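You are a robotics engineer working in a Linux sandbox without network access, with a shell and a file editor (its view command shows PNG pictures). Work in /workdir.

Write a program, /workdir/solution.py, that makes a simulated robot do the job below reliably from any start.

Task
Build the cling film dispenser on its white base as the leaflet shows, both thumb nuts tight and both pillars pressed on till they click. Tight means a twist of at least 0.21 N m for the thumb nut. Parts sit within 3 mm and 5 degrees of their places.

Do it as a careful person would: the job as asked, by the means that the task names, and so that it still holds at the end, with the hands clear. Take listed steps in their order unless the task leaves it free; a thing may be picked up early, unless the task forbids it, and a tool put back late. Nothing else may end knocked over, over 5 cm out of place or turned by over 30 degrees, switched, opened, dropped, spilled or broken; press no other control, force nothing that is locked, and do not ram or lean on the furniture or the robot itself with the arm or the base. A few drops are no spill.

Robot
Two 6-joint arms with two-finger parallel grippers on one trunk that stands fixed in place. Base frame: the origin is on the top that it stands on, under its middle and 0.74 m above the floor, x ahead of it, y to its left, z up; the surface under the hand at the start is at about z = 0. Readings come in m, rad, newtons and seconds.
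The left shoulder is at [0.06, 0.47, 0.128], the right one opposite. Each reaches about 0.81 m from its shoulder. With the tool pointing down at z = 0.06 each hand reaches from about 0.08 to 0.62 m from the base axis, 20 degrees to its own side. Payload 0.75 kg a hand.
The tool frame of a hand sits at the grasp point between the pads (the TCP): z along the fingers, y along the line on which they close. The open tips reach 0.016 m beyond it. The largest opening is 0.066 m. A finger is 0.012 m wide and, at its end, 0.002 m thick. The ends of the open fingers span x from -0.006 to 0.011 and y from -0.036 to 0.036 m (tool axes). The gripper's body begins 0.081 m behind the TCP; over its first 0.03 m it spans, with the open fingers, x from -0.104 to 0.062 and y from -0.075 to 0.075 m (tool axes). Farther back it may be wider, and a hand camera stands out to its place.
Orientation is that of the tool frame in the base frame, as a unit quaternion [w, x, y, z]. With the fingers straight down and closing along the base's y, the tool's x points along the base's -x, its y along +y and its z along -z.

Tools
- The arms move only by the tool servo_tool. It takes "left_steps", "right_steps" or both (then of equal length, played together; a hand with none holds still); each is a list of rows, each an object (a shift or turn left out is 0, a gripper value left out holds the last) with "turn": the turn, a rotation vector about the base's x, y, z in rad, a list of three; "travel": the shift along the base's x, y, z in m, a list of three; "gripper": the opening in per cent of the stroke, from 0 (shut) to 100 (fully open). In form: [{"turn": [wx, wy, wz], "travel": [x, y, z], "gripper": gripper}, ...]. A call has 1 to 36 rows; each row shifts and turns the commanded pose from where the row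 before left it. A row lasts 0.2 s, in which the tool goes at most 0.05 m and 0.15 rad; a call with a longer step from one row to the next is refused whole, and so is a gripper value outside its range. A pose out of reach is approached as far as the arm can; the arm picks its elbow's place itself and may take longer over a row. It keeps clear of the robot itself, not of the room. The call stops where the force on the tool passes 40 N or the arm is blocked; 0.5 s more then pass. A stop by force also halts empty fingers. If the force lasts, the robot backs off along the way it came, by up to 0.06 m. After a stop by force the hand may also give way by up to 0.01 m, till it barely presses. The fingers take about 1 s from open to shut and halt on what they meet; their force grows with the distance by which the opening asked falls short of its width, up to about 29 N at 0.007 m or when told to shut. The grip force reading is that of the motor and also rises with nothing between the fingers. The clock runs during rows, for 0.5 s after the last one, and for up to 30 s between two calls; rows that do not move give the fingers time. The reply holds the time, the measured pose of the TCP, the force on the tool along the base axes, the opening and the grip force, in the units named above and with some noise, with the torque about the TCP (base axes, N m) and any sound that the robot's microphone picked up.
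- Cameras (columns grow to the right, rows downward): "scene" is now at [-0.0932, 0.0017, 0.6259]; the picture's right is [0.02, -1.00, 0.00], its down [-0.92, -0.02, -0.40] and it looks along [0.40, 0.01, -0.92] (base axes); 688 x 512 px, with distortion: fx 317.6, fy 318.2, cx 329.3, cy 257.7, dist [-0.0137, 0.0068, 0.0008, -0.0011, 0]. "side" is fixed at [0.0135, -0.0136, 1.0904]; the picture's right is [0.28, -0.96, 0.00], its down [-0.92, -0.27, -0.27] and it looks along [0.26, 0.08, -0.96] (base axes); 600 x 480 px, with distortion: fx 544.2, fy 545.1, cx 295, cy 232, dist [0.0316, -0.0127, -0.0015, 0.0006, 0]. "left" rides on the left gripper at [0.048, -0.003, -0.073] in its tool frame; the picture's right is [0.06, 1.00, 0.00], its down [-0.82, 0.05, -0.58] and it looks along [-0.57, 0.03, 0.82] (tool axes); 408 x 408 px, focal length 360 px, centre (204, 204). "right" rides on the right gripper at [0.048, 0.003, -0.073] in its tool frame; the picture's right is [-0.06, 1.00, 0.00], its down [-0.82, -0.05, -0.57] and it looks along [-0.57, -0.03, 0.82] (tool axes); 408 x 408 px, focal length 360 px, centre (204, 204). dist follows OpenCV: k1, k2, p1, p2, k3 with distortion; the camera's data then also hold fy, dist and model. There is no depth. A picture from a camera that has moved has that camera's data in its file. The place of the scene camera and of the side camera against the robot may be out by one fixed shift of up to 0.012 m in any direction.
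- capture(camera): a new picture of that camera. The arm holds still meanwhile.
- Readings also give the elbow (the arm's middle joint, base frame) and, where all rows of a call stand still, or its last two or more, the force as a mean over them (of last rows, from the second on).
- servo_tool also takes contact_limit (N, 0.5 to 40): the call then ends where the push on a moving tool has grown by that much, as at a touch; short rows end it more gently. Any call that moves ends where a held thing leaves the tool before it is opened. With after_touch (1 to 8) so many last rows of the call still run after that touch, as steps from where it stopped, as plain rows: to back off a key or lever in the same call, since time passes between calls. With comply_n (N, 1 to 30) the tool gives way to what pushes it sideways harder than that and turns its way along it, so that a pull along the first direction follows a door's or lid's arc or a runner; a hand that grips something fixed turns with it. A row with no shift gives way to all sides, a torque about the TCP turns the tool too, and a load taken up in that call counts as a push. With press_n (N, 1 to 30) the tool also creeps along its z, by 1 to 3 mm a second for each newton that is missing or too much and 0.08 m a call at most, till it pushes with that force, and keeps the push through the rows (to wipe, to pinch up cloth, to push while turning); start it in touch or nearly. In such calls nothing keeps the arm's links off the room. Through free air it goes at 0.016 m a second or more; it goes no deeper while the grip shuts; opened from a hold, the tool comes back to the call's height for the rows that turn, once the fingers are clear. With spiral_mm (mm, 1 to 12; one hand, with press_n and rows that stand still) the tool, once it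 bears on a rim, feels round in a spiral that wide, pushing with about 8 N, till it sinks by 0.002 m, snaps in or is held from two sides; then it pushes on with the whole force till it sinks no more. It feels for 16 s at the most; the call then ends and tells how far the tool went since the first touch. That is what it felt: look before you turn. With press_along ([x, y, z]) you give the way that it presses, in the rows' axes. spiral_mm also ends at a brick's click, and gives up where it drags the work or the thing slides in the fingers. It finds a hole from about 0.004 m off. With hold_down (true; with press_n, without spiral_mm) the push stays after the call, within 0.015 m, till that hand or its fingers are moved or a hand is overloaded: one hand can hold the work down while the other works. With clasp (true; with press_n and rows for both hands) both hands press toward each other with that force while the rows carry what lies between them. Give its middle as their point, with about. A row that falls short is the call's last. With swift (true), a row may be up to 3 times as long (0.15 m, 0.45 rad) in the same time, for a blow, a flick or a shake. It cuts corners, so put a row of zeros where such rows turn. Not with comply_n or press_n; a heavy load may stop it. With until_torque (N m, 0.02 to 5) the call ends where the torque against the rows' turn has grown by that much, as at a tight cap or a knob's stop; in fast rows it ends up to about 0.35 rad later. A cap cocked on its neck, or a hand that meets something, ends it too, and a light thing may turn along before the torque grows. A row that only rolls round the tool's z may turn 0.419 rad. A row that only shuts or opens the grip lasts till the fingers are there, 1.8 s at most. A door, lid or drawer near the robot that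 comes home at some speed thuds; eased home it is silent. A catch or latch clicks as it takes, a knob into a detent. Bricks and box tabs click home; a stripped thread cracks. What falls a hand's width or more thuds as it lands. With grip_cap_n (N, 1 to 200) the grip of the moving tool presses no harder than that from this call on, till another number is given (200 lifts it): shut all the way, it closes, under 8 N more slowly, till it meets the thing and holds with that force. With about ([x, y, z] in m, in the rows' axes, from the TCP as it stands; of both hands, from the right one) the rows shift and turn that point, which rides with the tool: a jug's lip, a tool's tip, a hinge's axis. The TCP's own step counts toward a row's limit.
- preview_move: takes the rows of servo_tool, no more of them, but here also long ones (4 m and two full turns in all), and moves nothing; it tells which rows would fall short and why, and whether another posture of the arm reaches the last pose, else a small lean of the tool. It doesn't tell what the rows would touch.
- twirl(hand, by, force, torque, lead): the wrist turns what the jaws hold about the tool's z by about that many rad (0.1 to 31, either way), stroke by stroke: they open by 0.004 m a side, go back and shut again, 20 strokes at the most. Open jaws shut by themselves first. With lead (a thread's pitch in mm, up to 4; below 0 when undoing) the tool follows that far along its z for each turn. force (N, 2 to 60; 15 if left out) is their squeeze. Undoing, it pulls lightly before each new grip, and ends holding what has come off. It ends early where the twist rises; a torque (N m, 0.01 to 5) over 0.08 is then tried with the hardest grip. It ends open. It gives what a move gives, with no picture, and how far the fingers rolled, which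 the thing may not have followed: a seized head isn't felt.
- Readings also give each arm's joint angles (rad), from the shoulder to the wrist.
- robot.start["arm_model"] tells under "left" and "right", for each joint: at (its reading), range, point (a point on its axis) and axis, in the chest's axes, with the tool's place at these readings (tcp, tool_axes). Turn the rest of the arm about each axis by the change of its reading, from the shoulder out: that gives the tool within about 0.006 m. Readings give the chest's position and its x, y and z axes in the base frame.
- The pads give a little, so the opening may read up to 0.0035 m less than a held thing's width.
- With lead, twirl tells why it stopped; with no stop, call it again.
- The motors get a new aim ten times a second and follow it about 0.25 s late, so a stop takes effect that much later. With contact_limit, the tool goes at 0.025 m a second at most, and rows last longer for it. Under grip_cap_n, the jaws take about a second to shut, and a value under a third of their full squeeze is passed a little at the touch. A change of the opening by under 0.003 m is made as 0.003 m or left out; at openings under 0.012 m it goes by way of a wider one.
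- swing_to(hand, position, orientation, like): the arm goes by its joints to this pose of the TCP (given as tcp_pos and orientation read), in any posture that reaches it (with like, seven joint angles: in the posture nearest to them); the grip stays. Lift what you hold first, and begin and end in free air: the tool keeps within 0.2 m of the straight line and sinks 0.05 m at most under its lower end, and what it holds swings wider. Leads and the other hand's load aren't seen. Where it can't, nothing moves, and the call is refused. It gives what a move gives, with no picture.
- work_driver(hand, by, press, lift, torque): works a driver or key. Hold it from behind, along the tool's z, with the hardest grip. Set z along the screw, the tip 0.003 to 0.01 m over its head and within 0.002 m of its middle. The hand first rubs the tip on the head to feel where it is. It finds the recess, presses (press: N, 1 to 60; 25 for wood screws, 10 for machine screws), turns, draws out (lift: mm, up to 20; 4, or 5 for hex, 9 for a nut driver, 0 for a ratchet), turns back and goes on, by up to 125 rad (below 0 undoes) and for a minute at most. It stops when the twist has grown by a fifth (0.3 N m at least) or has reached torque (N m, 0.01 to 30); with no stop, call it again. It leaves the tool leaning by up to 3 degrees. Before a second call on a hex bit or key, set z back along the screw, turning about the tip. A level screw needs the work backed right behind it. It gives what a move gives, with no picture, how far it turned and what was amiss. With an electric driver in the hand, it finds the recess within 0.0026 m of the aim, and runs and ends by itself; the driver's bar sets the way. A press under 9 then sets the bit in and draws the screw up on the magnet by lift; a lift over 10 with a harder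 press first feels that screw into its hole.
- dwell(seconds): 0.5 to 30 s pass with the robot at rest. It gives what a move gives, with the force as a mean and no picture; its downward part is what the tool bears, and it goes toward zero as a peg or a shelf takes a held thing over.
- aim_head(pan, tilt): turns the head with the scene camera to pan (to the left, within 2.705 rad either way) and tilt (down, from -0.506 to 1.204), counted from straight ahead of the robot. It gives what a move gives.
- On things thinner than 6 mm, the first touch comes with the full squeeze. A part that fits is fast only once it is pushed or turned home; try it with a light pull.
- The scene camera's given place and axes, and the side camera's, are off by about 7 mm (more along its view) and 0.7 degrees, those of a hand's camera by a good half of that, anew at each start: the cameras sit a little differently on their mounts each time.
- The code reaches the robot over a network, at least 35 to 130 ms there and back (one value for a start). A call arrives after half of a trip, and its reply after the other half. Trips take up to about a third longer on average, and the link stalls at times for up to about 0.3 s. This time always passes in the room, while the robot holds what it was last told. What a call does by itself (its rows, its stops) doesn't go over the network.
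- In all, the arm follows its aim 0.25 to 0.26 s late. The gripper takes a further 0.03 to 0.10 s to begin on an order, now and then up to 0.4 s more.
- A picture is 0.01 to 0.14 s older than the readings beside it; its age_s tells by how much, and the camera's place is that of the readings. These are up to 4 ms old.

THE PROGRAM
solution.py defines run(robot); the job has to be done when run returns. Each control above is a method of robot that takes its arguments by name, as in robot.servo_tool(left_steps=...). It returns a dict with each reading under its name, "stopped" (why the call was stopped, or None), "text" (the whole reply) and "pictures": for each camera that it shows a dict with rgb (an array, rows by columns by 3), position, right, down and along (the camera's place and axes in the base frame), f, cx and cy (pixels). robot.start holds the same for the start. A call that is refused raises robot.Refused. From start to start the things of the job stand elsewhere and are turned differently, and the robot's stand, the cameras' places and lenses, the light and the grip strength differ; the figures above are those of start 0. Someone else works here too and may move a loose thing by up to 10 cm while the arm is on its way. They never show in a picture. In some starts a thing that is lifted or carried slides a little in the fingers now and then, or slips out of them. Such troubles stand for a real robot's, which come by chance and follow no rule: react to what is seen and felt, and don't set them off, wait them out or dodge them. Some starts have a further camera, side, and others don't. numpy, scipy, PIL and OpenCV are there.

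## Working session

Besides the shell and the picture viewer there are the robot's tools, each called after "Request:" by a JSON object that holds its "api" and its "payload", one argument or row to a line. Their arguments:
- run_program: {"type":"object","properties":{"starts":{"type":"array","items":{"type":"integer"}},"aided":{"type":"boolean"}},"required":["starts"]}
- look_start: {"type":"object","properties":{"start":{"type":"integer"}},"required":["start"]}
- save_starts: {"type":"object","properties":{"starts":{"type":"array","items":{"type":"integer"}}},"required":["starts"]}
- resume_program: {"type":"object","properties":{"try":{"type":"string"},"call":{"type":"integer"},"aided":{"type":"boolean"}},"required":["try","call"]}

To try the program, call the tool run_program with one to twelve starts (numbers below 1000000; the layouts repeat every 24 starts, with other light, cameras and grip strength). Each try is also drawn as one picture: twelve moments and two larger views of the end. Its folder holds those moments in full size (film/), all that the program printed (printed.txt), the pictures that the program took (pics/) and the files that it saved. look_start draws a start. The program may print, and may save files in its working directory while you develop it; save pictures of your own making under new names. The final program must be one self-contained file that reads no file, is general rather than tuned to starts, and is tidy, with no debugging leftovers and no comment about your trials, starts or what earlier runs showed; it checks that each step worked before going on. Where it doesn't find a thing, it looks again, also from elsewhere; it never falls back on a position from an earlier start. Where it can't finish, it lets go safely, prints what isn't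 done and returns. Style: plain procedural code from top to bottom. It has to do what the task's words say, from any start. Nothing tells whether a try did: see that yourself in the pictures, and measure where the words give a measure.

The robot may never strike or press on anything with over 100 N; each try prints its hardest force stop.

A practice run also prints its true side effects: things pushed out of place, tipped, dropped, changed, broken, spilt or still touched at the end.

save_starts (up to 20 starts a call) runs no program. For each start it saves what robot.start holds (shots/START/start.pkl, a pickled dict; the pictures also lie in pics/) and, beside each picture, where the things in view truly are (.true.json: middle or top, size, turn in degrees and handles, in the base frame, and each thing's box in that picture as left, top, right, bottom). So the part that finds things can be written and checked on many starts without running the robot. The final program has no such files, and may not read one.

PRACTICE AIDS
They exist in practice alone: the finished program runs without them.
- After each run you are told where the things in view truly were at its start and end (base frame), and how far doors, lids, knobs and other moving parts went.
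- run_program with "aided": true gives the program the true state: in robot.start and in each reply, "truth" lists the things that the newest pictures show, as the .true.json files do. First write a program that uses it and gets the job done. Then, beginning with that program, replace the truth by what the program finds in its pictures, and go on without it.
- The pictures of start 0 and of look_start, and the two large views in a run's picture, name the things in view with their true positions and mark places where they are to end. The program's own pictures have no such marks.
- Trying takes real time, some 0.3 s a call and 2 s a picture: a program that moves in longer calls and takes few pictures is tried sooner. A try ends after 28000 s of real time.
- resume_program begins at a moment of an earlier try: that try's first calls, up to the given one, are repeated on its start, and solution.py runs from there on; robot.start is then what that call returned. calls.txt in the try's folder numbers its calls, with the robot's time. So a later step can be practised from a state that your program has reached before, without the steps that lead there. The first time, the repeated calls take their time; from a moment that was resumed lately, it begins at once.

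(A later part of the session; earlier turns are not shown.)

```bash
cd /workdir && cat src/f_hand.py src/g_plan.py
```

```text
# ---------------------------------------------------------------- measuring with the hand cameras

PADS, FASTENED = pose((0, 0, 6 * MM)), ('nut', 'pillar')


def hand_view(arm):
    """A new picture from the hand, placed by the calibrated arm, with the fingers masked."""
    picture = arm['robot'].capture(camera=arm['side'])['pictures'][arm['side']]
    view = make_view(picture, arm['camera'])
    view['hidden'] = silhouette(view, finger_shape(arm['width']), grow=4)
    view['T'] = tool(arm) @ arm['camera']
    return view


def best_fit(view, shape, guess, sigma, others, span, steps):
    """The best of several fits, each begun a step away from the guess."""
    fits = [fit(view, shape, guess, sigma, others, span, nudged(guess, np.array(step, float))) for step in steps]
    best = max(fits, key=lambda entry: entry[1])
    fit(view, shape, guess, sigma, others, 3, best[0])  # DEV
    return best


def star(reach, turn=0.0):
    steps = [(0, 0), (reach, 0), (-reach, 0), (0, reach), (0, -reach)][:5 if reach else 1]
    return [(x, y, 0, 0, 0, a) for x, y in steps for a in sorted({0.0, turn, -turn})]


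def calibrate(arm, base):
    """Finds the arm's errors that bring all its sightings of the base into agreement."""
    def residuals(errors):
        set_errors(arm, errors)
        return np.concatenate([root @ gap(tool(arm, q) @ arm['camera'] @ seen, base)
                               for q, seen, root in arm['sightings']])

    errors = arm['errors']
    for _ in range(4):
        miss = residuals(errors)
        J = np.array([(residuals(errors + 1e-6 * e) - miss) / 1e-6 for e in np.eye(errors.size)]).T
        misfit = np.sum(miss.reshape(-1, 6) ** 2, axis=1)
        weight = np.repeat(1 / (1 + misfit / (4 * np.median(misfit) + 20)) ** 2, 6)
        errors = errors - np.linalg.solve(J.T @ (J * weight[:, None]) + np.diag(ERROR_SIGMA ** -2),
                                          J.T @ (weight * miss) + errors / ERROR_SIGMA ** 2)
    set_errors(arm, errors)
    return np.sum(residuals(errors).reshape(-1, 6) ** 2, axis=1)


def sight_base(cell, arm, view, others=()):
    """Measures the base in a hand's picture and sharpens that arm's calibration by it."""
    base, known = cell['base'], len(arm['sightings'])
    steps, span = (star(0.015, 0.07), 30) if known < 2 else (star(0.006), 20) if known < 5 else (star(0), 8)
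    doubt = np.array([0.02] * 3 + [0.06] * 3) / (1 if known < 5 else 5)
    T, share, information = best_fit(view, SHAPES['base'], base, doubt, others, span, steps)
    SHOW(view, 'base %.2f' % share)  # DEV
    print('  base', arm['side'], '%.2f' % share, gap(T, base)[:3] * 1000, gap(T, base)[3:] / DEG)  # DEV
    if share < 0.7:
        return False
    if not known:
        arm['balance'] = white_balance(view, T)
    noise = np.linalg.inv(4 * information + 100 * np.eye(6)) + np.diag([0.3 * MM] * 3 + [1.5e-3] * 3) ** 2
    variances, axes = np.linalg.eigh(noise)
    arm['sightings'].append((arm['q'], inv(view['T']) @ T, (axes / np.sqrt(variances)).T))
    arm['misfit'] = calibrate(arm, base)
    view['T'] = tool(arm) @ arm['camera']
    return True


def seat_camera(arm):
    """Finds where the camera sits on the hand from how it sees the fingers."""
    view = make_view(arm['robot'].capture(camera=arm['side'])['pictures'][arm['side']], arm['seat'])
    T, share, _ = best_fit(view, finger_shape(arm['width']), np.eye(4), [3 * MM] * 3 + [6e-3] * 3, (), 30, star(4 * MM))
    SHOW(view, 'fingers %.2f' % share)  # DEV
    if share > 0.7:
        arm['seat'] = pose((-1.1 * MM, 0, 0), rot((0, 2e-3, 0))) @ inv(T) @ arm['seat']
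        set_errors(arm, arm['errors'])
    return share > 0.7


def learn_arm(cell, arm):
    """Looks at the base from several sides till the arm's errors are known."""
    sign = np.sign(arm['points'][1][1])
    vantages = [(0.03, 0.09, 0.30, -50, 0), (-0.06, 0.08, 0.22, -130, 8), (0.05, 0.12, 0.20, -80, -8),
                (-0.06, 0.06, 0.21, 0, 10), (0.04, 0.12, 0.21, 50, 0), (-0.07, 0.03, 0.19, -40, -12),
                (0.05, 0.13, 0.18, 5, 12), (-0.05, 0.1, 0.26, -90, 0), (0.0, 0.1, 0.26, 20, 0)]
    seated = False
    for x, y, distance, yaw, lean in vantages:
        T = pointing((0, 0, 0), sign * yaw * DEG, (0, lean * DEG, 0))
        camera = T @ arm['seat']
        T[:3, 3] = apply(cell['base'], (x, sign * y, 0)) - camera[:3, 2] * distance - camera[:3, 3]
        T[2, 3] = max(T[2, 3], 0.11)
        T[:2, 3] = aloft(arm, T, True)[:2, 3]
        path = line(arm, arm['q'], T, 0.18, solve(arm, T)) if arm['sightings'] else None
        if (follow(arm, path) if path else travel(arm, T, FULL_OPENING)):
            seated = seated or seat_camera(arm)
            if seated and sight_base(cell, arm, hand_view(arm)) and np.sum(arm['misfit'] < 40) >= 7:
                break
    print(arm['side'], 'errors', arm['errors'] * 1000, 'misfit', arm.get('misfit'))  # DEV
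    return len(arm['sightings']) >= 5 and park(arm)


def look_over(cell, arm, kind, spot):
    """The things of a kind, not noted yet, that a hand's camera finds from high over a spot of the table."""
    x, y = np.subtract(spot, arm['points'][1][:2])
    T = pointing((0, 0, 0), np.arctan2(y, x)) @ pose(axes=rot((0, 12 * DEG, 0)))
    camera = T @ arm['camera']
    T[:3, 3] = np.r_[spot, 0] - 0.36 * camera[:3, 2] - camera[:3, 3]
    T = aloft(arm, T, True)
    ray = np.r_[spot, 0] - (T @ arm['camera'])[:3, 3]
    if not travel(arm, nudged(T, np.r_[0, 0, 0, np.cross(camera[:3, 2], ray / norm(ray))]), FULL_OPENING):
        return []
    view = hand_view(arm)
    finds = find_things(cell, dict(view, rgb=np.float32(view['rgb'] * arm['balance'])), kind, near=True)
    SHOW(view, 'over %s' % kind)  # DEV
    print('  look over', kind, spot, [(t['T'][:3, 3] * 1000, round(yaw_of(t['T']) / DEG), tipped(t), round(t['doubt'], 2)) for t in finds], len(CALLS))  # DEV
    return [dict(thing, seen=tipped(thing)) for thing in finds if thing['doubt'] < 0.4]


def scout(cell, kind):
    """Searches the table with both hand cameras for a thing that the head doesn't see, and notes the clearest find."""
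    finds = []
    for arm in cell['arms'].values():
        for x, y in ((0.15, 0.12), (0.22, 0.36), (0.45, 0.4), (0.4, 0.12)):
            finds += look_over(cell, arm, kind, (x, np.sign(arm['points'][1][1]) * y))
        park(arm)
    cell['things'] += sorted(finds, key=lambda thing: thing['doubt'])[:1]


def look_again(cell, arm, thing):
    """Looks whether a thing that wasn't found, or has slipped out, lies tipped over near its last place."""
    cell['things'] = [other for other in cell['things'] if other is not thing]
    for find in filter(tipped, look_over(cell, arm, thing['kind'], thing['T'][:2, 3])):
        cell['things'].append(find)
        cell['misses'] = []


def measure(view, kind, guess, sigma, others, steps):
    """The best fit of a thing, its share and its covariance; a nut's ribs are tried in several places."""
    shapes = [moved(SHAPES[kind], flat(0, 0, 0, turn * DEG)) for turn in range(0, 45 if kind == 'nut' else 1, 9)]
    fits = [best_fit(view, shape, guess, sigma, others, 16, steps) for shape in shapes]
    T, share, information = max(fits, key=lambda entry: entry[1])
    fit(view, shapes[int(np.argmax([f[1] for f in fits]))], guess, sigma, others, 3, T)  # DEV
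    return T, share, np.linalg.inv(information + np.linalg.inv(sigma))


def around(cell, thing):
    return solids(other for other in cell['things'] if other is not thing)


def locate(cell, arm, thing, along, across):
    """Measures a resting thing whose place is in doubt by so much; false if it is not there."""
    view, kind, T, others = hand_view(arm), thing['kind'], thing['T'], around(cell, thing)
    axes = np.kron(np.eye(2), flat(0, 0, 0, yaw_of(T))[:3, :3])
    turn = 0.05 if kind == 'nut' else 15 * across
    sigma = axes @ np.diag([along, across, 0.35 * MM, 0.007, 0.007, turn]) ** 2 @ axes.T
    steps = [axes @ (x * along, y * across, 0, 0, 0, 0) for x, y, *_ in star(1) + [(2, 0), (-2, 0)]]
    found, share, spread = measure(view, kind, T, sigma, others, steps)
    if share < 0.75 and kind not in FASTENED:
        # It may have fallen off its holder, or lean on something.
        roll = {'ring': 4, 'bracket': 12}.get(kind, 0) * DEG
        sigma += axes @ np.diag([along, across, (12 if REST_HEIGHT[kind] else 4) * MM, roll, 4 * DEG, 0]) ** 2 @ axes.T
        if REST_HEIGHT[kind]:
            falls = [gap(at_height(T, thing['eye'], T[2, 3] + drop * MM), T) for drop in (-20, -10, 0, 10)]
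        else:
            falls = [axes @ (0, 0, 0, tilt * DEG, 0, 0) for tilt in (-14, 0, 14)]
        fallen = measure(view, kind, T, sigma, others, [fall + step for fall in falls for step in steps])
        if fallen[1] > share + 0.15:
            found, share, spread = fallen
            print('FALLEN')  # DEV
    SHOW(view, 'locate %s %.2f' % (kind, share))  # DEV
    print('  locate', kind, '%.2f' % share, gap(found, T)[:3] * 1000, gap(found, T)[3:] / DEG, 'sd', np.diag(spread)[:3] ** .5 * 1000)  # DEV
    if share < 0.55 or np.diag(spread)[:2].max() > (2.5 * MM) ** 2:
        return False
    thing['T'] = found
    return True


def fit_held(cell, arm, view, doubt, steps):
    """The held thing's pose in the tool, and its share; doubt and steps are in the tool's axes, in mm and degrees."""
    thing, here = arm['held'], tool(arm)
    guess = here @ arm['grasp']
    lever = np.kron(np.eye(2), here[:3, :3])
    lever[:3, 3:] = np.cross(here[:3, :3].T, guess[:3, 3] - (here @ PADS)[:3, 3]).T
    lever *= np.repeat((MM, DEG), 3)
    sigma = lever @ np.diag(doubt) ** 2 @ lever.T
    T, share, _ = measure(view, thing['kind'], guess, sigma, around(cell, thing), [lever @ step for step in steps])
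    g = np.linalg.solve(lever, gap(T, guess)); print('   fit_held', thing['kind'], doubt[0], '%.2f' % share, g[:3], g[3:], 'w %.1f' % (arm['width'] * 1000))  # DEV
    SHOW(view, 'held %s %s %.2f' % (thing['kind'], doubt[0], share))  # DEV
    return inv(here) @ T, share


def note_grasp(cell, arm):
    """Measures how a thing that has just been gripped lies in the fingers."""
    steps = [(0, y, 0, 0, 0, 0) for y in (0, 0.8, -0.8)]
    grasp, share = fit_held(cell, arm, hand_view(arm), (0.7, 0.6, 0.7, 0.7, 0.7, 1.0), steps)
    if share > 0.5:
        arm['grasp'] = grasp


def check_grasp(cell, arm, view):
    """Measures the held thing again, since it may have slid or swung in the pads; false if it can't be made out."""
    slides = ((0, 0, 0), (5, 0, 0), (-5, 0, 0), (0, 6, 0), (0, 0, 7), (0, 0, -7), (0, 6, 7), (0, 6, -7))
    swings = [(0, z, turn) for z in (-3, 4) for turn in (-36, -25, -14, 14, 25, 36)]
    grasp, share = fit_held(cell, arm, view, (0.4, 0.25, 0.4, 0.25, 0.4, 0.3), [np.zeros(6)])
    for pitch, starts, margin in ((5, slides, 0.04), (20, swings, 0.2)):
        steps = [(x, 0, z, 0, turn, 0) for x, z, turn in starts]
        slid, slid_share = fit_held(cell, arm, view, (pitch * 0.2 + 3, 0.4, pitch * 0.2 + 3, 0.5, pitch, 0.5), steps)
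        if slid_share > share + margin + 0.08 * (norm(gap(slid, grasp)[:3]) < 2 * MM):
            grasp, share = slid, slid_share
            print('SLID', len(CALLS))  # DEV
        if share > 0.6:
            break
    if share > 0.45:
        arm['grasp'] = grasp
    arm['held']['T'] = tool(arm) @ arm['grasp']
    return share > 0.45


def in_place(kind, T, seat):
    """Whether a thing is in its seat; a stud or peg holds a fastened thing upright, so its height counts most."""
    miss, leeway = gap(T, seat), 2 if kind in FASTENED else 1
    return abs(miss[2]) < 4 * MM and norm(miss[:2]) < leeway * 2.2 * MM and norm(miss[3:]) < leeway * 2.5 * DEG


def seated(cell, arm, thing, seat):
    """Looks at a thing that has been let go, from two heights if need be; true if it is in its seat.

    A fastened thing that can't be made out counts as seated, since its click or its twist has been felt."""
    sigma = np.diag([2 * MM, 2 * MM, 3 * MM, 2 * DEG, 2 * DEG, 2 * DEG]) ** 2
    askew = [(0, 0, 7 * MM, *(seat[:3, 1] * tilt * DEG)) for tilt in (-5, 0, 5)]
    steps = star(3 * MM) + askew + [(0, 0, 13 * MM, 0, 0, 0)]
    thing['seen'] = False
    for distance in (0.0, 0.05):
        if distance:
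            move(arm, nudged(tool(arm), np.r_[-distance * tool(arm)[:3, 2] + (0, 0, 0.01), np.zeros(3)]))
        view = hand_view(arm)
        T, share, _ = measure(view, thing['kind'], seat, sigma, around(cell, thing), steps)
        level, level_share, _ = measure(view, thing['kind'], seat, sigma * np.diag([1, 1, 0.01, 0.02, 0.02, 1]),
                                        around(cell, thing), star(0))
        print('  level %.2f loose %.2f' % (level_share, share), gap(T, seat)[:3] * 1000)  # DEV
        if level_share > share - 0.08:
            T, share = level, level_share
        SHOW(view, 'seated %s %.2f' % (thing['kind'], share))  # DEV
        print('  seated', thing['kind'], '%.2f' % share, gap(T, seat)[:3] * 1000, gap(T, seat)[3:] / DEG)  # DEV
        if share > 0.5:
            thing['T'], thing['seen'] = T, True
            if in_place(thing['kind'], T, seat):
                return True
    return thing['kind'] in FASTENED and not thing['seen']


# ---------------------------------------------------------------- choosing grips

LYING = ('rod', 'roller', 'film')
THICKNESS = {'bracket': 6, 'nut': 29, 'pillar': 20, 'ring': 26, 'rod': 13, 'roller': 24, 'film': 60}
RING_WALL = 10
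# Where the pads may meet each thing (mm) and at what cost; the dear ones are for a thing that is off its holder.
PAD_POINTS = {'bracket': {(0, 0, 66): 0}, 'nut': {(0, 0, 15): 0}, 'pillar': {(0, 0, 30): 0},
              'ring': {(-64, 0, 5): 0, (64, 0, 5): 3, (-64, 0, 12): 20, (64, 0, 12): 23,
                       (0, -45, 12): 40, (0, 45, 12): 40},
              'rod': {(0, 0, 0): 0, (-25, 0, 0): 3, (0, 0, 5): 20}, 'roller': {(0, 0, 0): 0}, 'film': {(0, 0, -2): 0}}
# The leans of the hand (degrees) that leave each thing in the camera's view.
LEANS = {'bracket': (0, -10, 10, -20, 20, -28, 28), 'nut': (0, -12, 12, -24, 24), 'pillar': (0, -12, 12, -24, 24),
         'ring': (-8, 8, -16, 16, -24, 24), **dict.fromkeys(LYING, (0, -10, -20, -28))}
# For a thing that has tipped over: where the pads meet it as it lies, and the turns and leans of the hand.
TIPPED_HOLDS = {'bracket': ((0, -2.7, 55), [(yaw, lean) for yaw in (0, 180) for lean in LEANS['bracket']]),
                'pillar': ((0, -5, 14), [(-90, 32), (-90, 40), (90, -32), (90, -38)])}
# The stages in which a bracket is rolled from its wall onto its foot: opening (mm), its turn and the hand's (degrees).
ROLL_STAGES = ((0, 13, 13), (0, 27, 27), (0, 40, 40), (16, 47, 40), (28, 58, 28), (40, 68, 15))
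POLE_DISTANCE = 0.11


def grips(thing):
    """Ways to hold a thing: the tool's pose in the thing's frame, and the cost of that hold."""
    kind = thing['kind']
    if tipped(thing):
        point, turns = TIPPED_HOLDS[kind]
        return [(inv(TIPPED[kind]) @ flat(*np.array(point) * MM, yaw * DEG) @ pointing((0, 0, 0), 0, (0, lean * DEG, 0))
                 @ inv(PADS), 0) for yaw, lean in turns]
    return [(pointing(np.array(point) * MM, yaw, (0, lean * DEG, 0)) @ inv(PADS), cost)
            for point, cost in PAD_POINTS[kind].items()
            for yaw in ((0, np.pi) if kind == 'bracket' else (0,)) for lean in LEANS[kind]]


def symmetries(kind):
    """Turns that leave a thing looking the same."""
    if kind in LYING:
        return [flat(0, 0, 0, yaw) @ pose(axes=rot((roll * DEG, 0, 0)))
                for yaw in (0, np.pi) for roll in (0, -10, 10, -20, 20)]
    return [flat(0, 0, 0, yaw * DEG) for yaw in range(0, 360, {'bracket': 360, 'ring': 180}.get(kind, 15))]


def upright(thing):
    """The thing's pose with any turn about a lying thing's own axis taken out."""
    T = thing['T']
    if thing['kind'] in LYING:
        return flat(*T[:3, 3], yaw_of(T)) @ pose(axes=rot((0, -np.arcsin(T[2, 0]), 0)))
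    return T


def hand_points(opening):
    """Points on the fingers, the camera and the gripper's body, in the tool's frame."""
    points = []
    for finger in finger_shape(opening):
        tip, root = finger['points'][:4], finger['points'][[6, 7, 4, 5]]
        sections = np.linspace(tip, root, 13)
        points.append(np.linspace(sections[:, :2], sections[:, 2:], 5).reshape(-1, 3))
    points.append(np.array(block(np.linspace(-104, 62, 15), np.linspace(-75, 75, 13), (-78, -125))) * MM)
    points.append(np.array(block((30, 48, 66), (-22, -7, 7, 22), (-58,))) * MM)
    points.append(np.array(block((-24, 0, 24), np.linspace(-1, 1, 9) * (opening / MM / 2 + 28), (-60,))) * MM)
    return np.vstack(points)


def clearance(points, obstacles):
    least = 3 * points[:, 2].min()
    low, high = points.min(0) - 0.02, points.max(0) + 0.02
    for piece in obstacles:
        if piece['planes'] is not None and ((piece['points'].max(0) > low) & (piece['points'].min(0) < high)).all():
            least = min(least, (points @ piece['planes'][:, :3].T + piece['planes'][:, 3]).max(1).min())
    return least


def awkwardness(arm, T, points, obstacles):
    """How bad a pose is for the tool that comes down on it; infinite if it won't do."""
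    wrist = wrist_offset(arm, raised(T, 0.035))
    stretch, links = norm(wrist), arm['points'][1][:2] + np.linspace(0, 1, 20)[:, None] * wrist[:2]
    tilt = np.arccos(np.clip(-T[2, 2], -1, 1))
    fits = tilt < 1.05 and stretch < 0.592 and np.linalg.norm(links, axis=1).min() > POLE_DISTANCE
    q = solve(arm, T) if fits else None
    if q is None or abs(q[5]) > 2.85:
        return np.inf
    stages = (T, raised(T, 0.02), raised(T, 0.06), backed(T, 0.04))
    room = min(clearance(apply(stage, points), obstacles) for stage in stages)
    if room < 0.5 * MM:
        return np.inf
    column = np.linalg.norm(apply(T, points)[:, :2] - links[0], axis=1).min()
    return ((tilt / 0.3) ** 2 + (max(0.0, stretch - 0.55) / 0.02) ** 2 + 0.15 * q[5] ** 2
            + 6 * max(0.0, 1 - room / 0.012) ** 2 + (max(0.0, 0.12 - column) / 0.018) ** 2
            + 1.5 * sum(norm(gap(T, failed) / (1, 1, 1, 10, 10, 10)) < 0.015 for failed in arm['shunned']))


def open_for(kind, spare):
    return min(FULL_OPENING, (THICKNESS[kind] + 2 * spare) * MM)


def best_turn(arm, kind, T, grip, spare, obstacles):
    """The best of a thing's equal poses for this grip, and its cost."""
    points = hand_points(open_for(kind, spare))
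    options = [(awkwardness(arm, T @ turn @ grip, points, obstacles), T @ turn) for turn in symmetries(kind)]
    return min(options, key=lambda entry: entry[0])


def roll_stages(T, grip):
    """The tool's poses and openings that roll a bracket, lying on its wall at T, over its corner onto its foot."""
    floor, fingertip, stages = T @ inv(TIPPED['bracket']), np.array([0, -5.4, 45]) * MM, []
    for opening, turn, roll in ROLL_STAGES:
        inner = pose(rot((-turn * DEG, 0, 0)) @ fingertip, rot((-roll * DEG, 0, 0)))
        middle = pose((0, max(opening - 5.4, 0) / 2 * MM, 0) - fingertip)
        stages.append((floor @ inner @ middle @ TIPPED['bracket'] @ grip, opening * MM))
    return stages


def plan_carry(cell, arm, thing, goal):
    """The easiest way for this arm to take a thing to the goal."""
    kind, obstacles = thing['kind'], around(cell, thing) + SHAPES['keep clear']
    plan = {'cost': np.inf}
    for grip, cost in grips(thing):
        if goal[2, 2] < 0.5:
            cost += max(awkwardness(arm, T, hand_points(opening), obstacles)
                        for T, opening in roll_stages(goal, grip)[3:])
        putting, end = best_turn(arm, kind, goal, grip, 2.5, obstacles)
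        if cost + putting < plan['cost']:
            taking, start = best_turn(arm, kind, upright(thing), grip, 6, obstacles)
            if cost + putting + taking < plan['cost']:
                plan = {'cost': cost + putting + taking, 'arm': arm, 'thing': thing, 'grip': grip,
                        'start': start, 'end': end, 'relay': False}
    return plan


def is_free(cell, thing, T):
    """Whether the thing has room to stand there."""
    points = np.vstack([piece['points'] for piece in SHAPES[thing['kind']]])
    room = apply(T, block(*np.linspace(points.min(0), points.max(0), 12).T))
    room[:, 2] = np.clip(room[:, 2] - room[:, 2].min(), 9 * MM, 15 * MM) + room[:, 2].min()
    return clearance(room, around(cell, thing)) > 5 * MM


def relay_spots(cell, kind):
    """Places on the base that both arms reach, the handiest first."""
    middle = -cell['base'][1, 3]
    if kind == 'bracket':
        spots = [(x, np.clip(middle, -0.09, 0.035)) for x in (0.02, -0.01)]
    else:
        spots = [(-0.1, np.clip(middle, -0.035, 0.035) if abs(middle) < 0.07 else np.sign(middle) * 0.105)]
        spots += [(x, np.clip(middle, -0.035, 0.035)) for x in (-0.1, -0.05, 0.0)]
    return [cell['base'] @ flat(*spot) for spot in spots]


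def plan_righting(cell, thing):
    """The carry that stands a tipped thing up, or that lays a bracket where there is room to roll it over."""
    kind = thing['kind']
    here = flat(*thing['T'][:2, 3], BASE_TOP * over_base(cell, thing['T']), yaw_of(thing['T']))
    if kind == 'bracket':
        floors = [cell['base'] @ flat(0.02, y, 0, yaw) for y in (0, -0.05, 0.05) for yaw in np.arange(4) * np.pi / 2]
        goals = [T @ TIPPED[kind] for T in floors + [here]
                 if is_free(cell, thing, T) and is_free(cell, thing, T @ TIPPED[kind])]
    else:
        goals = [T for T in relay_spots(cell, kind) + [here] if is_free(cell, thing, T)]
    plans = [plan_carry(cell, arm, thing, goal) for goal in goals for arm in cell['arms'].values()]
    return dict(min(plans, key=lambda plan: plan['cost'], default={'cost': np.inf}), relay=True)


def choose(cell, kind, seat):
    """The next carry: into the seat, or to a relay spot if no one arm does that well; None if there is none."""
    loose = [thing for thing in cell['things'] if thing['kind'] == kind and not thing.get('built')]
    begun = [thing for thing in loose if thing.get('seen') or over_base(cell, thing['T'])]

    def best(goals):
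        plans = [plan_carry(cell, arm, thing, goal) for thing in begun or loose
                 for goal in goals(thing)[:1] for arm in cell['arms'].values()]
        return min(plans, key=lambda plan: plan['cost'] + 4 * plan.get('thing', {}).get('doubt', 0),
                   default={'cost': np.inf})

    fallen = [thing for thing in loose if tipped(thing)]
    plan = plan_righting(cell, fallen[0]) if fallen else best(lambda thing: [seat])
    if not REST_HEIGHT[kind] and not fallen and (plan['cost'] == np.inf or (plan['cost'] > 9 and not begun)):
        relay = best(lambda thing: [spot for spot in relay_spots(cell, kind) if is_free(cell, thing, spot)])
        if relay['cost'] + 5 < plan['cost']:
            plan = dict(relay, relay=True)
    return plan if plan['cost'] < np.inf else None
```

```bash
cd /workdir && cat src/a_geom.py src/b_shapes.py src/c_vision.py; cat src/inject.py src/dev.py src/devlog.py; cat an39.py an32.py show.py stats.sh
```

```text
"""Builds the cling film dispenser.

The head's camera finds the parts. Each arm is calibrated against the base with its hand's camera, which then measures
every part before it is gripped, while it is held and after it is let go.
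"""
import cv2
import numpy as np
from scipy.spatial import ConvexHull
from scipy.spatial.transform import Rotation

MM = 0.001
DEG = np.pi / 180


# ---------------------------------------------------------------- poses

def rot(vector):
    return cv2.Rodrigues(np.asarray(vector, float))[0]


def rotvec(matrix):
    return Rotation.from_matrix(matrix).as_rotvec()


def pose(position=(0, 0, 0), axes=np.eye(3)):
    T = np.eye(4)
    T[:3, :3], T[:3, 3] = axes, position
    return T


def flat(x, y, z=0.0, yaw=0.0):
    return pose((x, y, z), rot((0, 0, yaw)))


def inv(T):
    return pose(-T[:3, :3].T @ T[:3, 3], T[:3, :3].T)


def apply(T, points):
    return np.asarray(points, float) @ T[:3, :3].T + T[:3, 3]


def nudged(T, step):
    """T shifted by step[:3] and turned about its own origin by step[3:], in the outer axes."""
    return pose(T[:3, 3] + step[:3], rot(step[3:]) @ T[:3, :3])


def gap(goal, T):
    return np.r_[goal[:3, 3] - T[:3, 3], rotvec(goal[:3, :3] @ T[:3, :3].T)]


def raised(T, height):
    return pose(T[:3, 3] + (0, 0, height), T[:3, :3])


def backed(T, height):
    """A tool's pose raised by that height without any shift along the line on which its fingers close."""
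    way = (0, 0, 1) - T[2, 1] * T[:3, 1]
    return pose(T[:3, 3] + height * way / way[2], T[:3, :3])


def yaw_of(T):
    return np.arctan2(T[1, 0], T[0, 0])


def wrap(angle):
    return (angle + np.pi) % (2 * np.pi) - np.pi


def norm(vector):
    return float(np.linalg.norm(vector))


# ---------------------------------------------------------------- shapes
# A shape is a list of pieces: convex solids, and rims (closed lines drawn on a face).

def solid(points, colour):
    points = np.asarray(points, float) * MM
    planes = np.unique(np.round(ConvexHull(points).equations, 6), axis=0)
    return {'points': points, 'planes': planes, 'colour': colour}


def rim(points, colour):
    return {'points': np.asarray(points, float) * MM, 'planes': None, 'colour': colour}


def block(xs, ys, zs):
    return [(x, y, z) for x in xs for y in ys for z in zs]


def turned(profile, x=0.0, y=0.0, sides=24):
    """Points of an upright round body from (radius, height) pairs."""
    angles = np.arange(sides) * 2 * np.pi / sides
    return np.array([(x + r * np.cos(a), y + r * np.sin(a), z) for r, z in profile for a in angles])


def lying(profile, sides=24):
    """The same with its axis along x."""
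    return turned(profile, sides=sides)[:, [2, 0, 1]]


def moved(shape, T):
    pieces = []
    for piece in shape:
        planes = None if piece['planes'] is None else piece['planes'] @ inv(T)
        pieces.append({'points': apply(T, piece['points']), 'planes': planes, 'colour': piece['colour']})
    return pieces


# The base's frame: middle of its top face, x away from the robot, y to the left. Sizes in mm.
STUD, PEG, WALL_Y = (56.5, 138.0), (-67.1, 68.0), 90.0
SLOTS = {'roller': 21.1, 'rod': 53.1}


def base_shape():
    shape = [solid(block((-123.5, 123.5), (-164, 164), (-10.3, 0)), 'pale'),
             rim(turned([(31.05, 0)], PEG[0], sides=48), 'line')]
    for s in (-1, 1):
        for x, y in ((110.5, 60.15), (-107.5, 148.1)):
            shape.append(solid(turned([(5.7, 0), (5.7, 0.8), (3.4, 2)], x, s * y), 'grey'))
        for x in (STUD[0] - 45, STUD[0] + 45):
            shape.append(solid(turned([(2.9, 0), (2.9, 8.4), (1.5, 11)], x, s * STUD[1]), 'grey'))
        shape.append(solid(turned([(3.9, 0), (3.9, 20.4), (3.1, 21.2)], STUD[0], s * STUD[1]), 'grey'))
        shape.append(solid(turned([(4.9, 0), (4.9, 11.3), (3.5, 13.7)], PEG[0], s * PEG[1]), 'grey'))
    return shape


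def bracket_shape():
    """Origin under the middle of the wall, x along the wall, y toward the foot."""
    wall = (-2.9, 3)
    shape = [solid(block((-60, 60), (-2.9, 62.8), (0, 5.4)), 'green'),
             solid(block((-65.6, 65.6), wall, (0, 63)), 'green')]
    cuts = [-65.6, -57.9, -48.3, -25.9, -16.3, 16.3, 25.9, 48.3, 57.9, 65.6]
    for a, b in zip(cuts[::2], cuts[1::2]):
        shape.append(solid(block((a, b), wall, (58, 73.4)) + block((a + 2, b - 2), wall, (76.9,)), 'green'))
    return shape + [rim(turned([(r, 5.4)], x, 45), 'bore') for x, r in ((-45, 3.7), (0, 4.75), (45, 3.7))]


def ring_shape():
    """Origin in the middle of the underside, x through the ears."""
    shape = []
    for k in range(24):
        angles = (k + np.array([-0.05, 0.5, 1.05])) * np.pi / 12
        corners = [(r * np.cos(a), r * np.sin(a), z) for r in (40, 50) for a in angles for z in (0, 7.4)]
        shape.append(solid(corners, 'green'))
    for s in (-1, 1):
        shape.append(solid(block((45 * s, 81 * s), (-13, 13), (0, 7.4)), 'green'))
        shape.append(rim(turned([(4.7, 7.4)], PEG[1] * s), 'bore'))
    return shape


def nut_shape():
    ribs = [solid(turned([(2.4, 7.3), (2.4, 18.3)], x, y, 10), 'black') for x, y, _ in turned([(13, 0)], sides=8)]
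    return [solid(turned([(14.45, 7), (14.45, 19)], sides=32), 'black'), rim(turned([(4.3, 19)]), 'hole')] + ribs


def finger_shape(width):
    tip = [(x, y, 16) for x in (-0.4, 9.5) for y in (0.1, 1.7)]
    root = [(20.1, 0.7, -41.1), (22.6, 25.7, -44), (-21.3, 5.9, -44), (-21.3, 25.7, -44)]
    return [solid([(x, s * (y + width / 2 / MM), z) for x, y, z in tip + root], 'dark') for s in (-1, 1)]


def fixtures_shape():
    """The feet of the two arms and of the camera pole, in the robot's frame."""
    shape = [solid(turned([(52, 0), (52, 25)], sides=12), 'dark')]
    for y in (-470, 470):
        for radius, top in ((108, 20), (70, 160)):
            shape.append(solid(turned([(radius, 0), (radius, top)], 60, y, 12), 'dark'))
    return shape


SHAPES = {
    'base': base_shape(),
    'robot': fixtures_shape(),
    'bracket': bracket_shape(),
    'ring': ring_shape(),
    'nut': nut_shape(),
    'pillar': [solid(turned([(9.93, 0), (9.93, 45)]), 'orange'),
               solid(turned([(4, 44), (4, 55), (2.2, 58)]), 'orange')],
    'rod': [solid(lying([(6.4, -87.2), (6.4, 87.2)]), 'red')],
    'roller': [solid(lying([(12, -82), (12, 82)]), 'white')]
    + [solid(lying([(14, 82 * s), (17, 85.3 * s), (17, 87 * s)]), 'white') for s in (-1, 1)],
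    'film': [solid(lying([(29.75, -76), (29.75, 76)], 48), 'white')],
    'keep clear': [solid(turned([(radius, 0), (radius, top)], x, y), 'dark')
                   for x, y, radius, top in ((0, 0, 34, 400), (60, -470, 112, 90), (60, 470, 112, 90))],
    'leaflet': [solid(block((0, 4), (-210, 210), (0,)) + block((130, 134), (-210, 210), (265,)), 'pale')],
}


# ---------------------------------------------------------------- pictures

LIGHT, GRAZING = ('pale', 'white'), 0.12


def colour_score(rgb, colour):
    """How much a pixel looks like that colour; a rise of 1 is a clear contrast."""
    r, g, b = rgb[..., 0], rgb[..., 1], rgb[..., 2]
    total = r + g + b + 25
    if colour == 'green':
        return np.clip(((g - (r + b) / 2) / total - 0.01) / 0.11, 0, 1.1)
    if colour in ('orange', 'red'):
        return np.clip(((r - g) / total - 0.02) / 0.17, 0, 1.1 if colour == 'orange' else 2)
    if colour == 'pale':
        return (r - b) / total / 0.12 + np.log(total) / 1.5
    if colour == 'white':
        return np.log(np.minimum(r, b) + 10) / 0.35
    if colour == 'black':
        return -(rgb.max(-1) - rgb.min(-1)) / total / 0.1 - np.log(total) / 0.8
    if colour in ('bore', 'grey'):
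        return -np.log(total) / 0.2 - 8 * colour_score(rgb, 'green')
    return -np.log(total) / 0.2


def colour_mask(rgb, colour):
    """The pixels of that colour in a picture that is balanced on the base's white."""
    r, g, b = rgb[..., 0], rgb[..., 1], rgb[..., 2]
    total = r + g + b + 25
    if colour == 'green':
        return (g - (r + b) / 2) / total > 0.065
    if colour == 'orange':
        return ((r - g) / total > 0.115) & ((g - b) / total > 0.035)
    if colour == 'red':
        return ((r - g) / total > 0.11) & ((g - b) / total < 0.05)
    if colour == 'black':
        return (b < 125) & (np.abs(b - r) < 12 + 0.14 * b) & (np.abs(g - r) < 10 + 0.1 * b)
    return (np.minimum(r, b) > 115) & (np.abs(b - r) / total < 0.06)


def make_view(picture, T, balance=1.0):
    rgb = cv2.GaussianBlur(picture['rgb'].astype(np.float32), (0, 0), 0.7) * np.float32(balance)
    return {'rgb': rgb, 'T': T, 'focal': np.array([picture['f'], picture.get('fy', picture['f'])]),
            'centre': np.array([picture['cx'], picture['cy']]) - 0.5, 'dist': picture.get('dist'),
            'hidden': np.zeros(rgb.shape[:2], np.uint8)}


def stated_pose(picture):
    u, _, v = np.linalg.svd(np.array([picture['right'], picture['down'], picture['along']]).T)
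    return pose(picture['position'], u @ v)


def project(view, points):
    p = (points - view['T'][:3, 3]) @ view['T'][:3, :3]
    xy = p[..., :2] / np.maximum(p[..., 2:], 0.005)
    if view['dist'] is not None:
        k1, k2, p1, p2 = view['dist'][:4]
        x, y = xy[..., 0], xy[..., 1]
        r2 = np.minimum(x * x + y * y, 3.0)
        scale = 1 + k1 * r2 + k2 * r2 * r2
        xy = np.stack([x * scale + 2 * p1 * x * y + p2 * (r2 + 2 * x * x),
                       y * scale + p1 * (r2 + 2 * y * y) + 2 * p2 * x * y], -1)
    return xy * view['focal'] + view['centre']


def sample(image, pixels):
    pixels = pixels.astype(np.float32)
    return cv2.remap(image, pixels[..., 0], pixels[..., 1], cv2.INTER_LINEAR, borderMode=cv2.BORDER_REPLICATE)


def in_sight(view, pixels):
    height, width = view['hidden'].shape
    u, v = np.round(pixels[..., 0]).astype(int), np.round(pixels[..., 1]).astype(int)
    inside = (u >= 1) & (u < width - 1) & (v >= 1) & (v < height - 1)
    return inside & (view['hidden'][np.clip(v, 0, height - 1), np.clip(u, 0, width - 1)] == 0)


def silhouette(view, pieces, grow=0):
    image = np.zeros_like(view['hidden'])
    for piece in pieces:
        if piece['planes'] is not None:
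            corners = np.clip(project(view, piece['points']), -4000, 4000)
            cv2.fillConvexPoly(image, cv2.convexHull(np.round(corners * 8).astype(np.int32)), 1, shift=3)
    return cv2.dilate(image, np.ones((2 * grow + 1,) * 2, np.uint8))


def ray_entry(planes, eye, rays):
    """Where each ray enters a convex solid, in ray lengths (infinite if it misses), and how steeply."""
    slope = rays @ planes[:, :3].T
    reach = -(planes[:, :3] @ eye + planes[:, 3]) / np.where(slope == 0, 1e-12, slope)
    face = np.arange(len(rays)), np.where(slope < 0, reach, -np.inf).argmax(1)
    leave = np.where(slope >= 0, reach, np.inf).min(1)
    entry = np.where((reach[face] < leave) & (leave > 0), reach[face], np.inf)
    return entry, -slope[face] / np.linalg.norm(rays, axis=1)


def outline(view, shape, T, others=()):
    """Visible points on the shape's outline: place in the shape, outward normal in the picture, colour."""
    points, normals, colours = [], [], []
    eye, axes = view['T'][:3, 3], view['T'][:3, :3]
    for piece in shape:
        world = apply(T, piece['points'])
        depth = (world - eye) @ axes[:, 2]
        if depth.max() < 0.02:
            continue
        pixels = project(view, world)
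        a = cv2.convexHull(pixels.astype(np.float32), returnPoints=False)[:, 0]
        b = np.roll(a, -1)
        along = pixels[b] - pixels[a]
        length = np.linalg.norm(along, axis=1) * (np.minimum(depth[a], depth[b]) > 0.02) + 1e-9
        ends = np.cumsum(length)
        if ends[-1] < 6:
            continue
        spacing = 2.5 if piece['colour'] == 'bore' else 5
        at = np.linspace(0, ends[-1], int(np.clip(ends[-1] / spacing, 12, 500)), endpoint=False) + 0.2
        edge = np.searchsorted(ends, at)
        share = 1 - (ends[edge] - at) / length[edge]
        share = share * depth[a[edge]] / (share * depth[a[edge]] + (1 - share) * depth[b[edge]])
        points.append(piece['points'][a[edge]] * (1 - share[:, None]) + piece['points'][b[edge]] * share[:, None])
        normals.append(np.c_[along[edge, 1], -along[edge, 0]] / length[edge, None])
        colours += [piece['colour']] * len(edge)
    if not points:
        return np.zeros((0, 3)), np.zeros((0, 2)), np.array([], str)
    points, normals, colours = np.vstack(points), np.vstack(normals), np.array(colours)
    keep = in_sight(view, project(view, apply(T, points)))
    points, normals, colours = points[keep], normals[keep], colours[keep]
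    rays = apply(T, points) - eye
    outward = normals @ axes[:, :2].T * (rays @ axes[:, 2:]) * 1.2 / view['focal'][0]
    keep = np.ones(len(points), bool)
    for number, piece in enumerate(moved(shape, T) + list(others)):
        if piece['planes'] is not None:
            entry = ray_entry(piece['planes'], eye, rays + outward)[0]
            alike = np.isin(colours, LIGHT) if piece['colour'] in LIGHT else colours == piece['colour']
            keep &= (entry > (0.985 if number < len(shape) else 0.96)) & (~alike | np.isinf(entry))
            if number < len(shape) and piece['colour'] == 'green':
                # A glossy face that is seen edge-on mirrors the background, so its far edge can't be trusted.
                entry, steepness = ray_entry(piece['planes'], eye, rays - outward)
                keep &= np.isinf(entry) | (steepness > GRAZING)
    return points[keep], normals[keep], colours[keep]


def find_edges(view, pixels, normals, colours, span):
    """Along each normal, the offset of the best edge with the right colour inside, and how clear it is."""
    offsets = np.arange(-span - 2, span + 3, dtype=float)
    lines = pixels[:, None] + normals[:, None] * offsets[None, :, None]
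    side = normals[:, None, ::-1] * (1, -1)
    rgb = sum(sample(view['rgb'], lines + k * side) for k in (-1, 0, 1)) / 3
    strength = np.linalg.norm(rgb[:, 3:-1] - rgb[:, 1:-3], axis=2)
    contrast = np.zeros_like(strength)
    for colour in set(colours):
        rows = colours == colour
        score = colour_score(rgb[rows], colour)
        contrast[rows] = score[:, :-4] - score[:, 4:]
        if colour == 'line':
            contrast[rows] = score[:, 2:-2] - np.maximum(score[:, :-4], score[:, 4:])
            strength[rows] = 30 * np.maximum(score[:, 2:-2] - (score[:, :-4] + score[:, 4:]) / 2, 0)
    free = in_sight(view, lines)
    contrast = np.clip(contrast, 0, 1) * (free[:, :-4] & free[:, 4:])
    left, middle, right = strength[:, :-2], strength[:, 1:-1], strength[:, 2:]
    clear = np.minimum(middle / 14, 1) * contrast[:, 1:-1] * ((middle >= left) & (middle > right))
    best = np.argmax(clear * middle ** 0.3 / (1 + (offsets[3:-3] / span) ** 2), axis=1)
    pick = np.arange(len(best)), best
    bend = np.minimum(left[pick] - 2 * middle[pick] + right[pick], -1e-6)
    return offsets[3:-3][best] + np.clip(0.5 * (left[pick] - right[pick]) / bend, -0.5, 0.5), clear[pick]


def fit(view, shape, guess, sigma, others=(), span=12, start=None):
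    """The pose near the guess at which the shape's outline lies on the picture's edges.

    Gives the pose, the share of the outline that was found, and the information matrix of the edges."""
    T = guess if start is None else start
    prior = np.diag(1 / np.square(sigma)) if np.ndim(sigma) == 1 else np.linalg.inv(sigma)
    spans = [max(3, int(round(span * 0.7 ** k))) for k in range(12) if span * 0.7 ** k > 1.4]
    for width in spans:
        points, normals, colours = outline(view, shape, T, others)
        if len(points) < 10:
            return guess, 0.0, np.zeros((6, 6))
        pixels = project(view, apply(T, points))
        offset, clear = find_edges(view, pixels, normals, colours, width)
        edges = pixels + normals * offset[:, None]
        slopes = np.stack([np.sum((project(view, apply(nudged(T, 1e-5 * e), points)) - pixels) * normals, 1)
                           for e in np.eye(6)], 1) / 1e-5
        for scale in (0.7, 0.4, 0.25, 0.25):
            miss = np.sum((edges - project(view, apply(T, points))) * normals, 1)
            weight = clear ** 2 / (1 + (miss / (scale * width)) ** 2) ** 2 / max(1.0, width / 4) ** 2
            information = slopes.T @ (slopes * weight[:, None])
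            T = nudged(T, np.linalg.solve(information + prior, slopes.T @ (weight * miss) + prior @ gap(guess, T)))
    view['last'] = (points, normals, colours, edges, clear, miss, T)  # DEV
    return T, float(np.mean((clear > 0.3) & (np.abs(miss) < 1.3))), information


def search(view, shape, rests, inside, around, spots):
    """Slides the shape's silhouette over a colour map near each spot, in each pose it can rest in.

    Gives the best pose and its score: the share filled, less a part of what spills over the outline."""
    def slide(T, reach):
        pixels = project(view, apply(T, corners))
        x, y = np.clip(pixels.min(0) - 4, 0, 2000).astype(int)
        right, bottom = np.minimum(pixels.max(0) + 6, inside.shape[::-1]).astype(int)
        if min(right - x, bottom - y) < 12:
            return -1.0, T
        patch = dict(view, centre=view['centre'] - (x, y), hidden=view['hidden'][y:bottom, x:right])
        body = silhouette(patch, moved(shape, T))
        border = cv2.dilate(body, np.ones((7, 7), np.uint8)) - cv2.dilate(body, np.ones((3, 3), np.uint8))
        window = np.s_[y:bottom + 2 * reach, x:right + 2 * reach]
        filled, spilt = [cv2.matchTemplate(image[window], np.float32(stamp / (stamp.sum() + 1)), cv2.TM_CCORR)
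                         for image, stamp in zip(padded[reach], (body, border))]
        score = filled - 0.6 * spilt
        _, best, _, at = cv2.minMaxLoc(score)
        here = project(view, T[:3, 3])
        slopes = (project(view, T[:3, 3] + MM * np.eye(3)[:2]) - here).T / MM
        return best, nudged(T, np.r_[np.linalg.solve(slopes, np.subtract(at, reach)), np.zeros(4)])

    corners = np.vstack([piece['points'] for piece in shape])
    padded = {reach: [np.pad(np.float32(image), reach) for image in (inside, around)] for reach in (6, 32)}
    tries = []
    for spot in spots:
        u, v = np.round(project(view, np.r_[spot, rests[0][2, 3]])).astype(int)
        if u > -20 and v > -20 and (around[max(v - 32, 0):v + 32, max(u - 32, 0):u + 32] > 0).sum() > 25:
            tries += [slide(pose((*spot, 0)) @ rest, 32) for rest in rests]
    tries.sort(key=lambda entry: -entry[0])
    tries = [entry for entry in tries if min(norm(entry[1][:2, 3] - spot) for spot in spots) < 0.06]
    return max([slide(slide(T, 6)[1], 6) for _, T in tries[:8]], key=lambda entry: entry[0], default=(0.0, rests[0]))


# fault injection for practice only  # DEV
import random
SCRIPT = {}
def report(arm, kind, what):
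    r = arm['robot'].dwell(seconds=1.0)
    names = {'bracket': 'side bracket', 'ring': 'cup ring', 'nut': 'thumb nut', 'rod': 'guide rod', 'film': 'narrow film roll'}
    r = arm['robot'].capture(camera='scene')
    print('INJECT', what, kind, [(t['centre'], t['yaw'], t['tilt']) for t in r.get('truth', []) if t['name'] == names.get(kind, kind)], len(CALLS))
def drop(arm, what):
    kind = arm['held']['kind']
    play(arm, [arm['aim']] * 4, min(0.066, arm['width'] + 0.006))
    play(arm, [raised(arm['aim'], 0.03)] * 2)
    set_fingers(arm, 0)
    report(arm, kind, what)
plain_take, plain_line_up = take, line_up
def take(cell, arm, thing, grip):
    ok = plain_take(cell, arm, thing, grip)
    todo = SCRIPT.get(thing['kind'], [])
    if ok and todo and not tipped(thing):
        if todo[0] == 'pick':
            todo.pop(0); rise(arm, 0.008); drop(arm, 'pick'); return False
        if todo[0] == 'none':
            todo.pop(0)
        elif todo[0] == 'tip':
            todo.pop(0)
            T = tool(arm) @ arm['grasp']
            axis = T[:3, 0] * 42 * DEG if thing['kind'] == 'bracket' else tool(arm)[:3, 1] * (30 if thing['kind'] == 'pillar' else 60) * DEG
            T = raised(pose(T[:3, 3], rot(axis) @ T[:3, :3]), -0.03 if thing['kind'] != 'nut' else 0.0)
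            if move(arm, T @ inv(arm['grasp']), 0.04):
                play(arm, [arm['aim']] * 5, 0.05); rise(arm, 0.05); set_fingers(arm, 0); report(arm, thing['kind'], 'tip'); return False
    return ok
def line_up(cell, arm, seat, height, first_grasp):
    kind = arm['held']['kind']; todo = SCRIPT.get(kind, [])
    if todo and todo[0] == 'seat' and not tipped(arm['held']) and height > 0.011:
        todo.pop(0)
        travel(arm, pose((random.gauss(0, 0.002), random.gauss(0, 0.002), random.uniform(0, 0.02))) @ raised(seat @ inv(arm['grasp']), height))
        drop(arm, 'seat'); return False
    if todo and todo[0] == 'beside':
        todo.pop(0)
        spot = pose((random.choice((-1, 1)) * 0.029, random.gauss(0, 0.003), 0)) @ seat @ inv(arm['grasp'])
        travel(arm, raised(spot, 0.03)); move(arm, raised(spot, -0.03), 0.04)
        drop(arm, 'beside'); return False
    return plain_line_up(cell, arm, seat, height, first_grasp)
import numpy as np, pickle
from scipy.spatial.transform import Rotation as Rot

def quatR(q):
    return Rot.from_quat([q[1], q[2], q[3], q[0]]).as_matrix()

def down(yaw=0.0, pitch=0.0, roll=0.0):
    return Rot.from_euler('z', yaw).as_matrix() @ Rot.from_euler('y', -pitch).as_matrix() @ Rot.from_euler('x', roll).as_matrix() @ np.diag([-1.0, 1.0, -1.0])

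class Dev:
    def __init__(s, robot):
        s.robot = robot; s.r = robot.start; s.log = [('start', {}, robot.start, None)]
        s.cmd = {h: (np.array(s.r[h + '_tcp_pos']), quatR(s.r[h + '_orientation'])) for h in ('left', 'right')}
    def call(s, name, tag=None, **kw):
        r = getattr(s.robot, name)(**kw)
        s.log.append((name, kw, r, dict(tag=tag, cmd=dict(s.cmd))))
        if 'left_tcp_pos' in r: s.r = r
        return r
    def go(s, hand, p, R=None, grip=None, still=0, v=0.03, tag=None, **kw):
        p0, R0 = s.cmd[hand]
        if R is None: R = R0
        d = np.array(p) - p0; w = Rot.from_matrix(R @ R0.T).as_rotvec()
        n = int(max(np.linalg.norm(d) / v, np.linalg.norm(w) / 0.12)) + 1
        rows = [{'travel': list(d / n), 'turn': list(w / n)} for _ in range(n)] + [{}] * still
        if grip is not None: rows[0]['gripper'] = grip
        s.cmd[hand] = (np.array(p, float), R)
        r = s.call('servo_tool', tag=tag, **{hand + '_steps': rows}, **kw)
        print(tag, hand, np.round(p, 4), 'err', np.round((np.array(r[hand + '_tcp_pos']) - p) * 1000, 1), np.round(np.degrees(Rot.from_matrix(quatR(r[hand + '_orientation']) @ R.T).as_rotvec()), 2), r['stopped'], r[hand + '_wrist_force'], r['time'])
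        return r
    def save(s):
        pickle.dump(s.log, open('log.pkl', 'wb'))
import pickle, time, traceback, builtins
LOG, CALLS, IMS, TRACE = [], [], [], []
def print(*a):
    s = ' '.join(map(str, a)); TRACE.append(s)
    if s.startswith(('Not done', 'The disp', 'Trace', 'A move')): builtins.print(s)
class Spy:
    def __init__(s, robot): s.r = robot; s.start = robot.start; s.Refused = robot.Refused; CALLS.append(('start', {}, robot.start))
    def __getattr__(s, name):
        def f(**kw):
            r = getattr(s.r, name)(**kw); CALLS.append((name, kw, r))
            extra = [x for x in r['text'].split('\n') if not x.startswith(('time', 'left_', 'right_', 'chest', 'head', 'left joints', 'right joints', 'taken'))]
            if extra: print('   >>', len(CALLS) - 1, name, extra)
            return r
        return f
def SHOW(view, tag):
    IMS.append((len(CALLS) - 1, tag, dict(view, rgb=np.clip(view['rgb'], 0, 255).astype(np.uint8))))
def dump(cell=None):
    open('trace.txt', 'w').write('\n'.join(TRACE) + '\n')
    if cell:
        cell = dict(cell, robot=None, arms={k: dict(a, robot=None) for k, a in cell['arms'].items()})
    pickle.dump((CALLS, LOG, IMS, cell), open('log.pkl', 'wb'))
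import pickle,sys,numpy as np
CALLS,LOG,IMS,cell=pickle.load(open(f'runs/{sys.argv[1]}/log.pkl','rb'))
a,b=int(sys.argv[2]),int(sys.argv[3]); name=sys.argv[4]
for i,(n,kw,r) in enumerate(CALLS):
    if a<=i<=b:
        print(i,n,'t %.1f'%r.get('time',0), [k for k in kw], r.get('right_tcp_pos'), r.get('right_width'))
        for t in r.get('truth',[]) or []:
            if name in str(t.get('name')): print('     ',{k:v for k,v in t.items() if k not in('box',)})
import pickle,sys,numpy as np
np.set_printoptions(linewidth=220,suppress=True,precision=3)
run=sys.argv[1]; a,b=int(sys.argv[2]),int(sys.argv[3]); side=sys.argv[4]
CALLS,LOG,IMS,cell=pickle.load(open('runs/%s/log.pkl'%run,'rb'))
for i in range(a,b):
    n,kw,r=CALLS[i]
    if side+'_tcp_pos' not in r: print(i,n); continue
    rows=kw.get(side+'_steps',[])
    tot=np.sum([x['travel'] for x in rows],0) if rows else None
    print(i,n,len(rows),'sum',None if tot is None else tot*1000,'tcp',np.array(r[side+'_tcp_pos'])*1000,'q',np.array(r[side+'_joint angles']),'F',r[side+'_wrist_force'],'w',r[side+'_width'], [l[-60:] for l in r['text'].split('\n') if 'reach' in l or 'stopped' in l])
print(CALLS[0][2]['arm_model'][side]['range'])
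from tools import *
V=load('a_geom','c_vision')
ims=[];lab=[]
for spec in sys.argv[2:]:
    run,tags,rng=(spec.split('/')+['0:12'])[:3]
    C,L,I,cell=pickle.load(open(glob.glob(f'runs/{run.replace("_","_start")}/log.pkl')[0],'rb'))
    sel=[x for x in I if any(a in x[1] for a in tags.split(','))]
    a,b=map(int,rng.split(':')); sel=sel[a:b]
    ims+=[cv2.resize(draw(V,x[2],1),(408,408)) for x in sel]; lab+=[f'{run} {x[0]} {x[1]}' for x in sel]
sheet(ims,'v/a.png',cols=min(4,len(ims)),scale=float(sys.argv[1]),labels=lab)
for d in runs/$1_start*; do f=$d/trace.txt; echo "$(basename $d) fail=$(grep -c 'CARRY FAILED' $f) slid=$(grep -c SLID $f) notbuilt=$(grep 'NOT BUILT' $f | grep -vc relay) noplan=$(grep -c 'NO PLAN' $f) fallen=$(grep -c FALLEN $f) stop=$(grep STOPPED $f | grep -vc -i torque) bottoms=$(grep -c 'at bottom' $f) blind=$(grep -c 'at bottom False' $f) descents=$(awk '/^   lower/{if(!p)n++;p=1;next}{p=0}END{print n}' $f) carries=$(grep -c '^carry' $f) $(grep -h -B40 'CARRY FAILED' $f | awk '/^carry/{k=$3} /CARRY FAILED/{printf "[%s %s] ",k,$0}')"; done
grep -h ">>" runs/$1_start*/trace.txt | sed 's/.*\[//' | sed 's/[0-9.]\+/N/g' | sort | uniq -c | sort -rn | cut -c1-200 | head -12
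```

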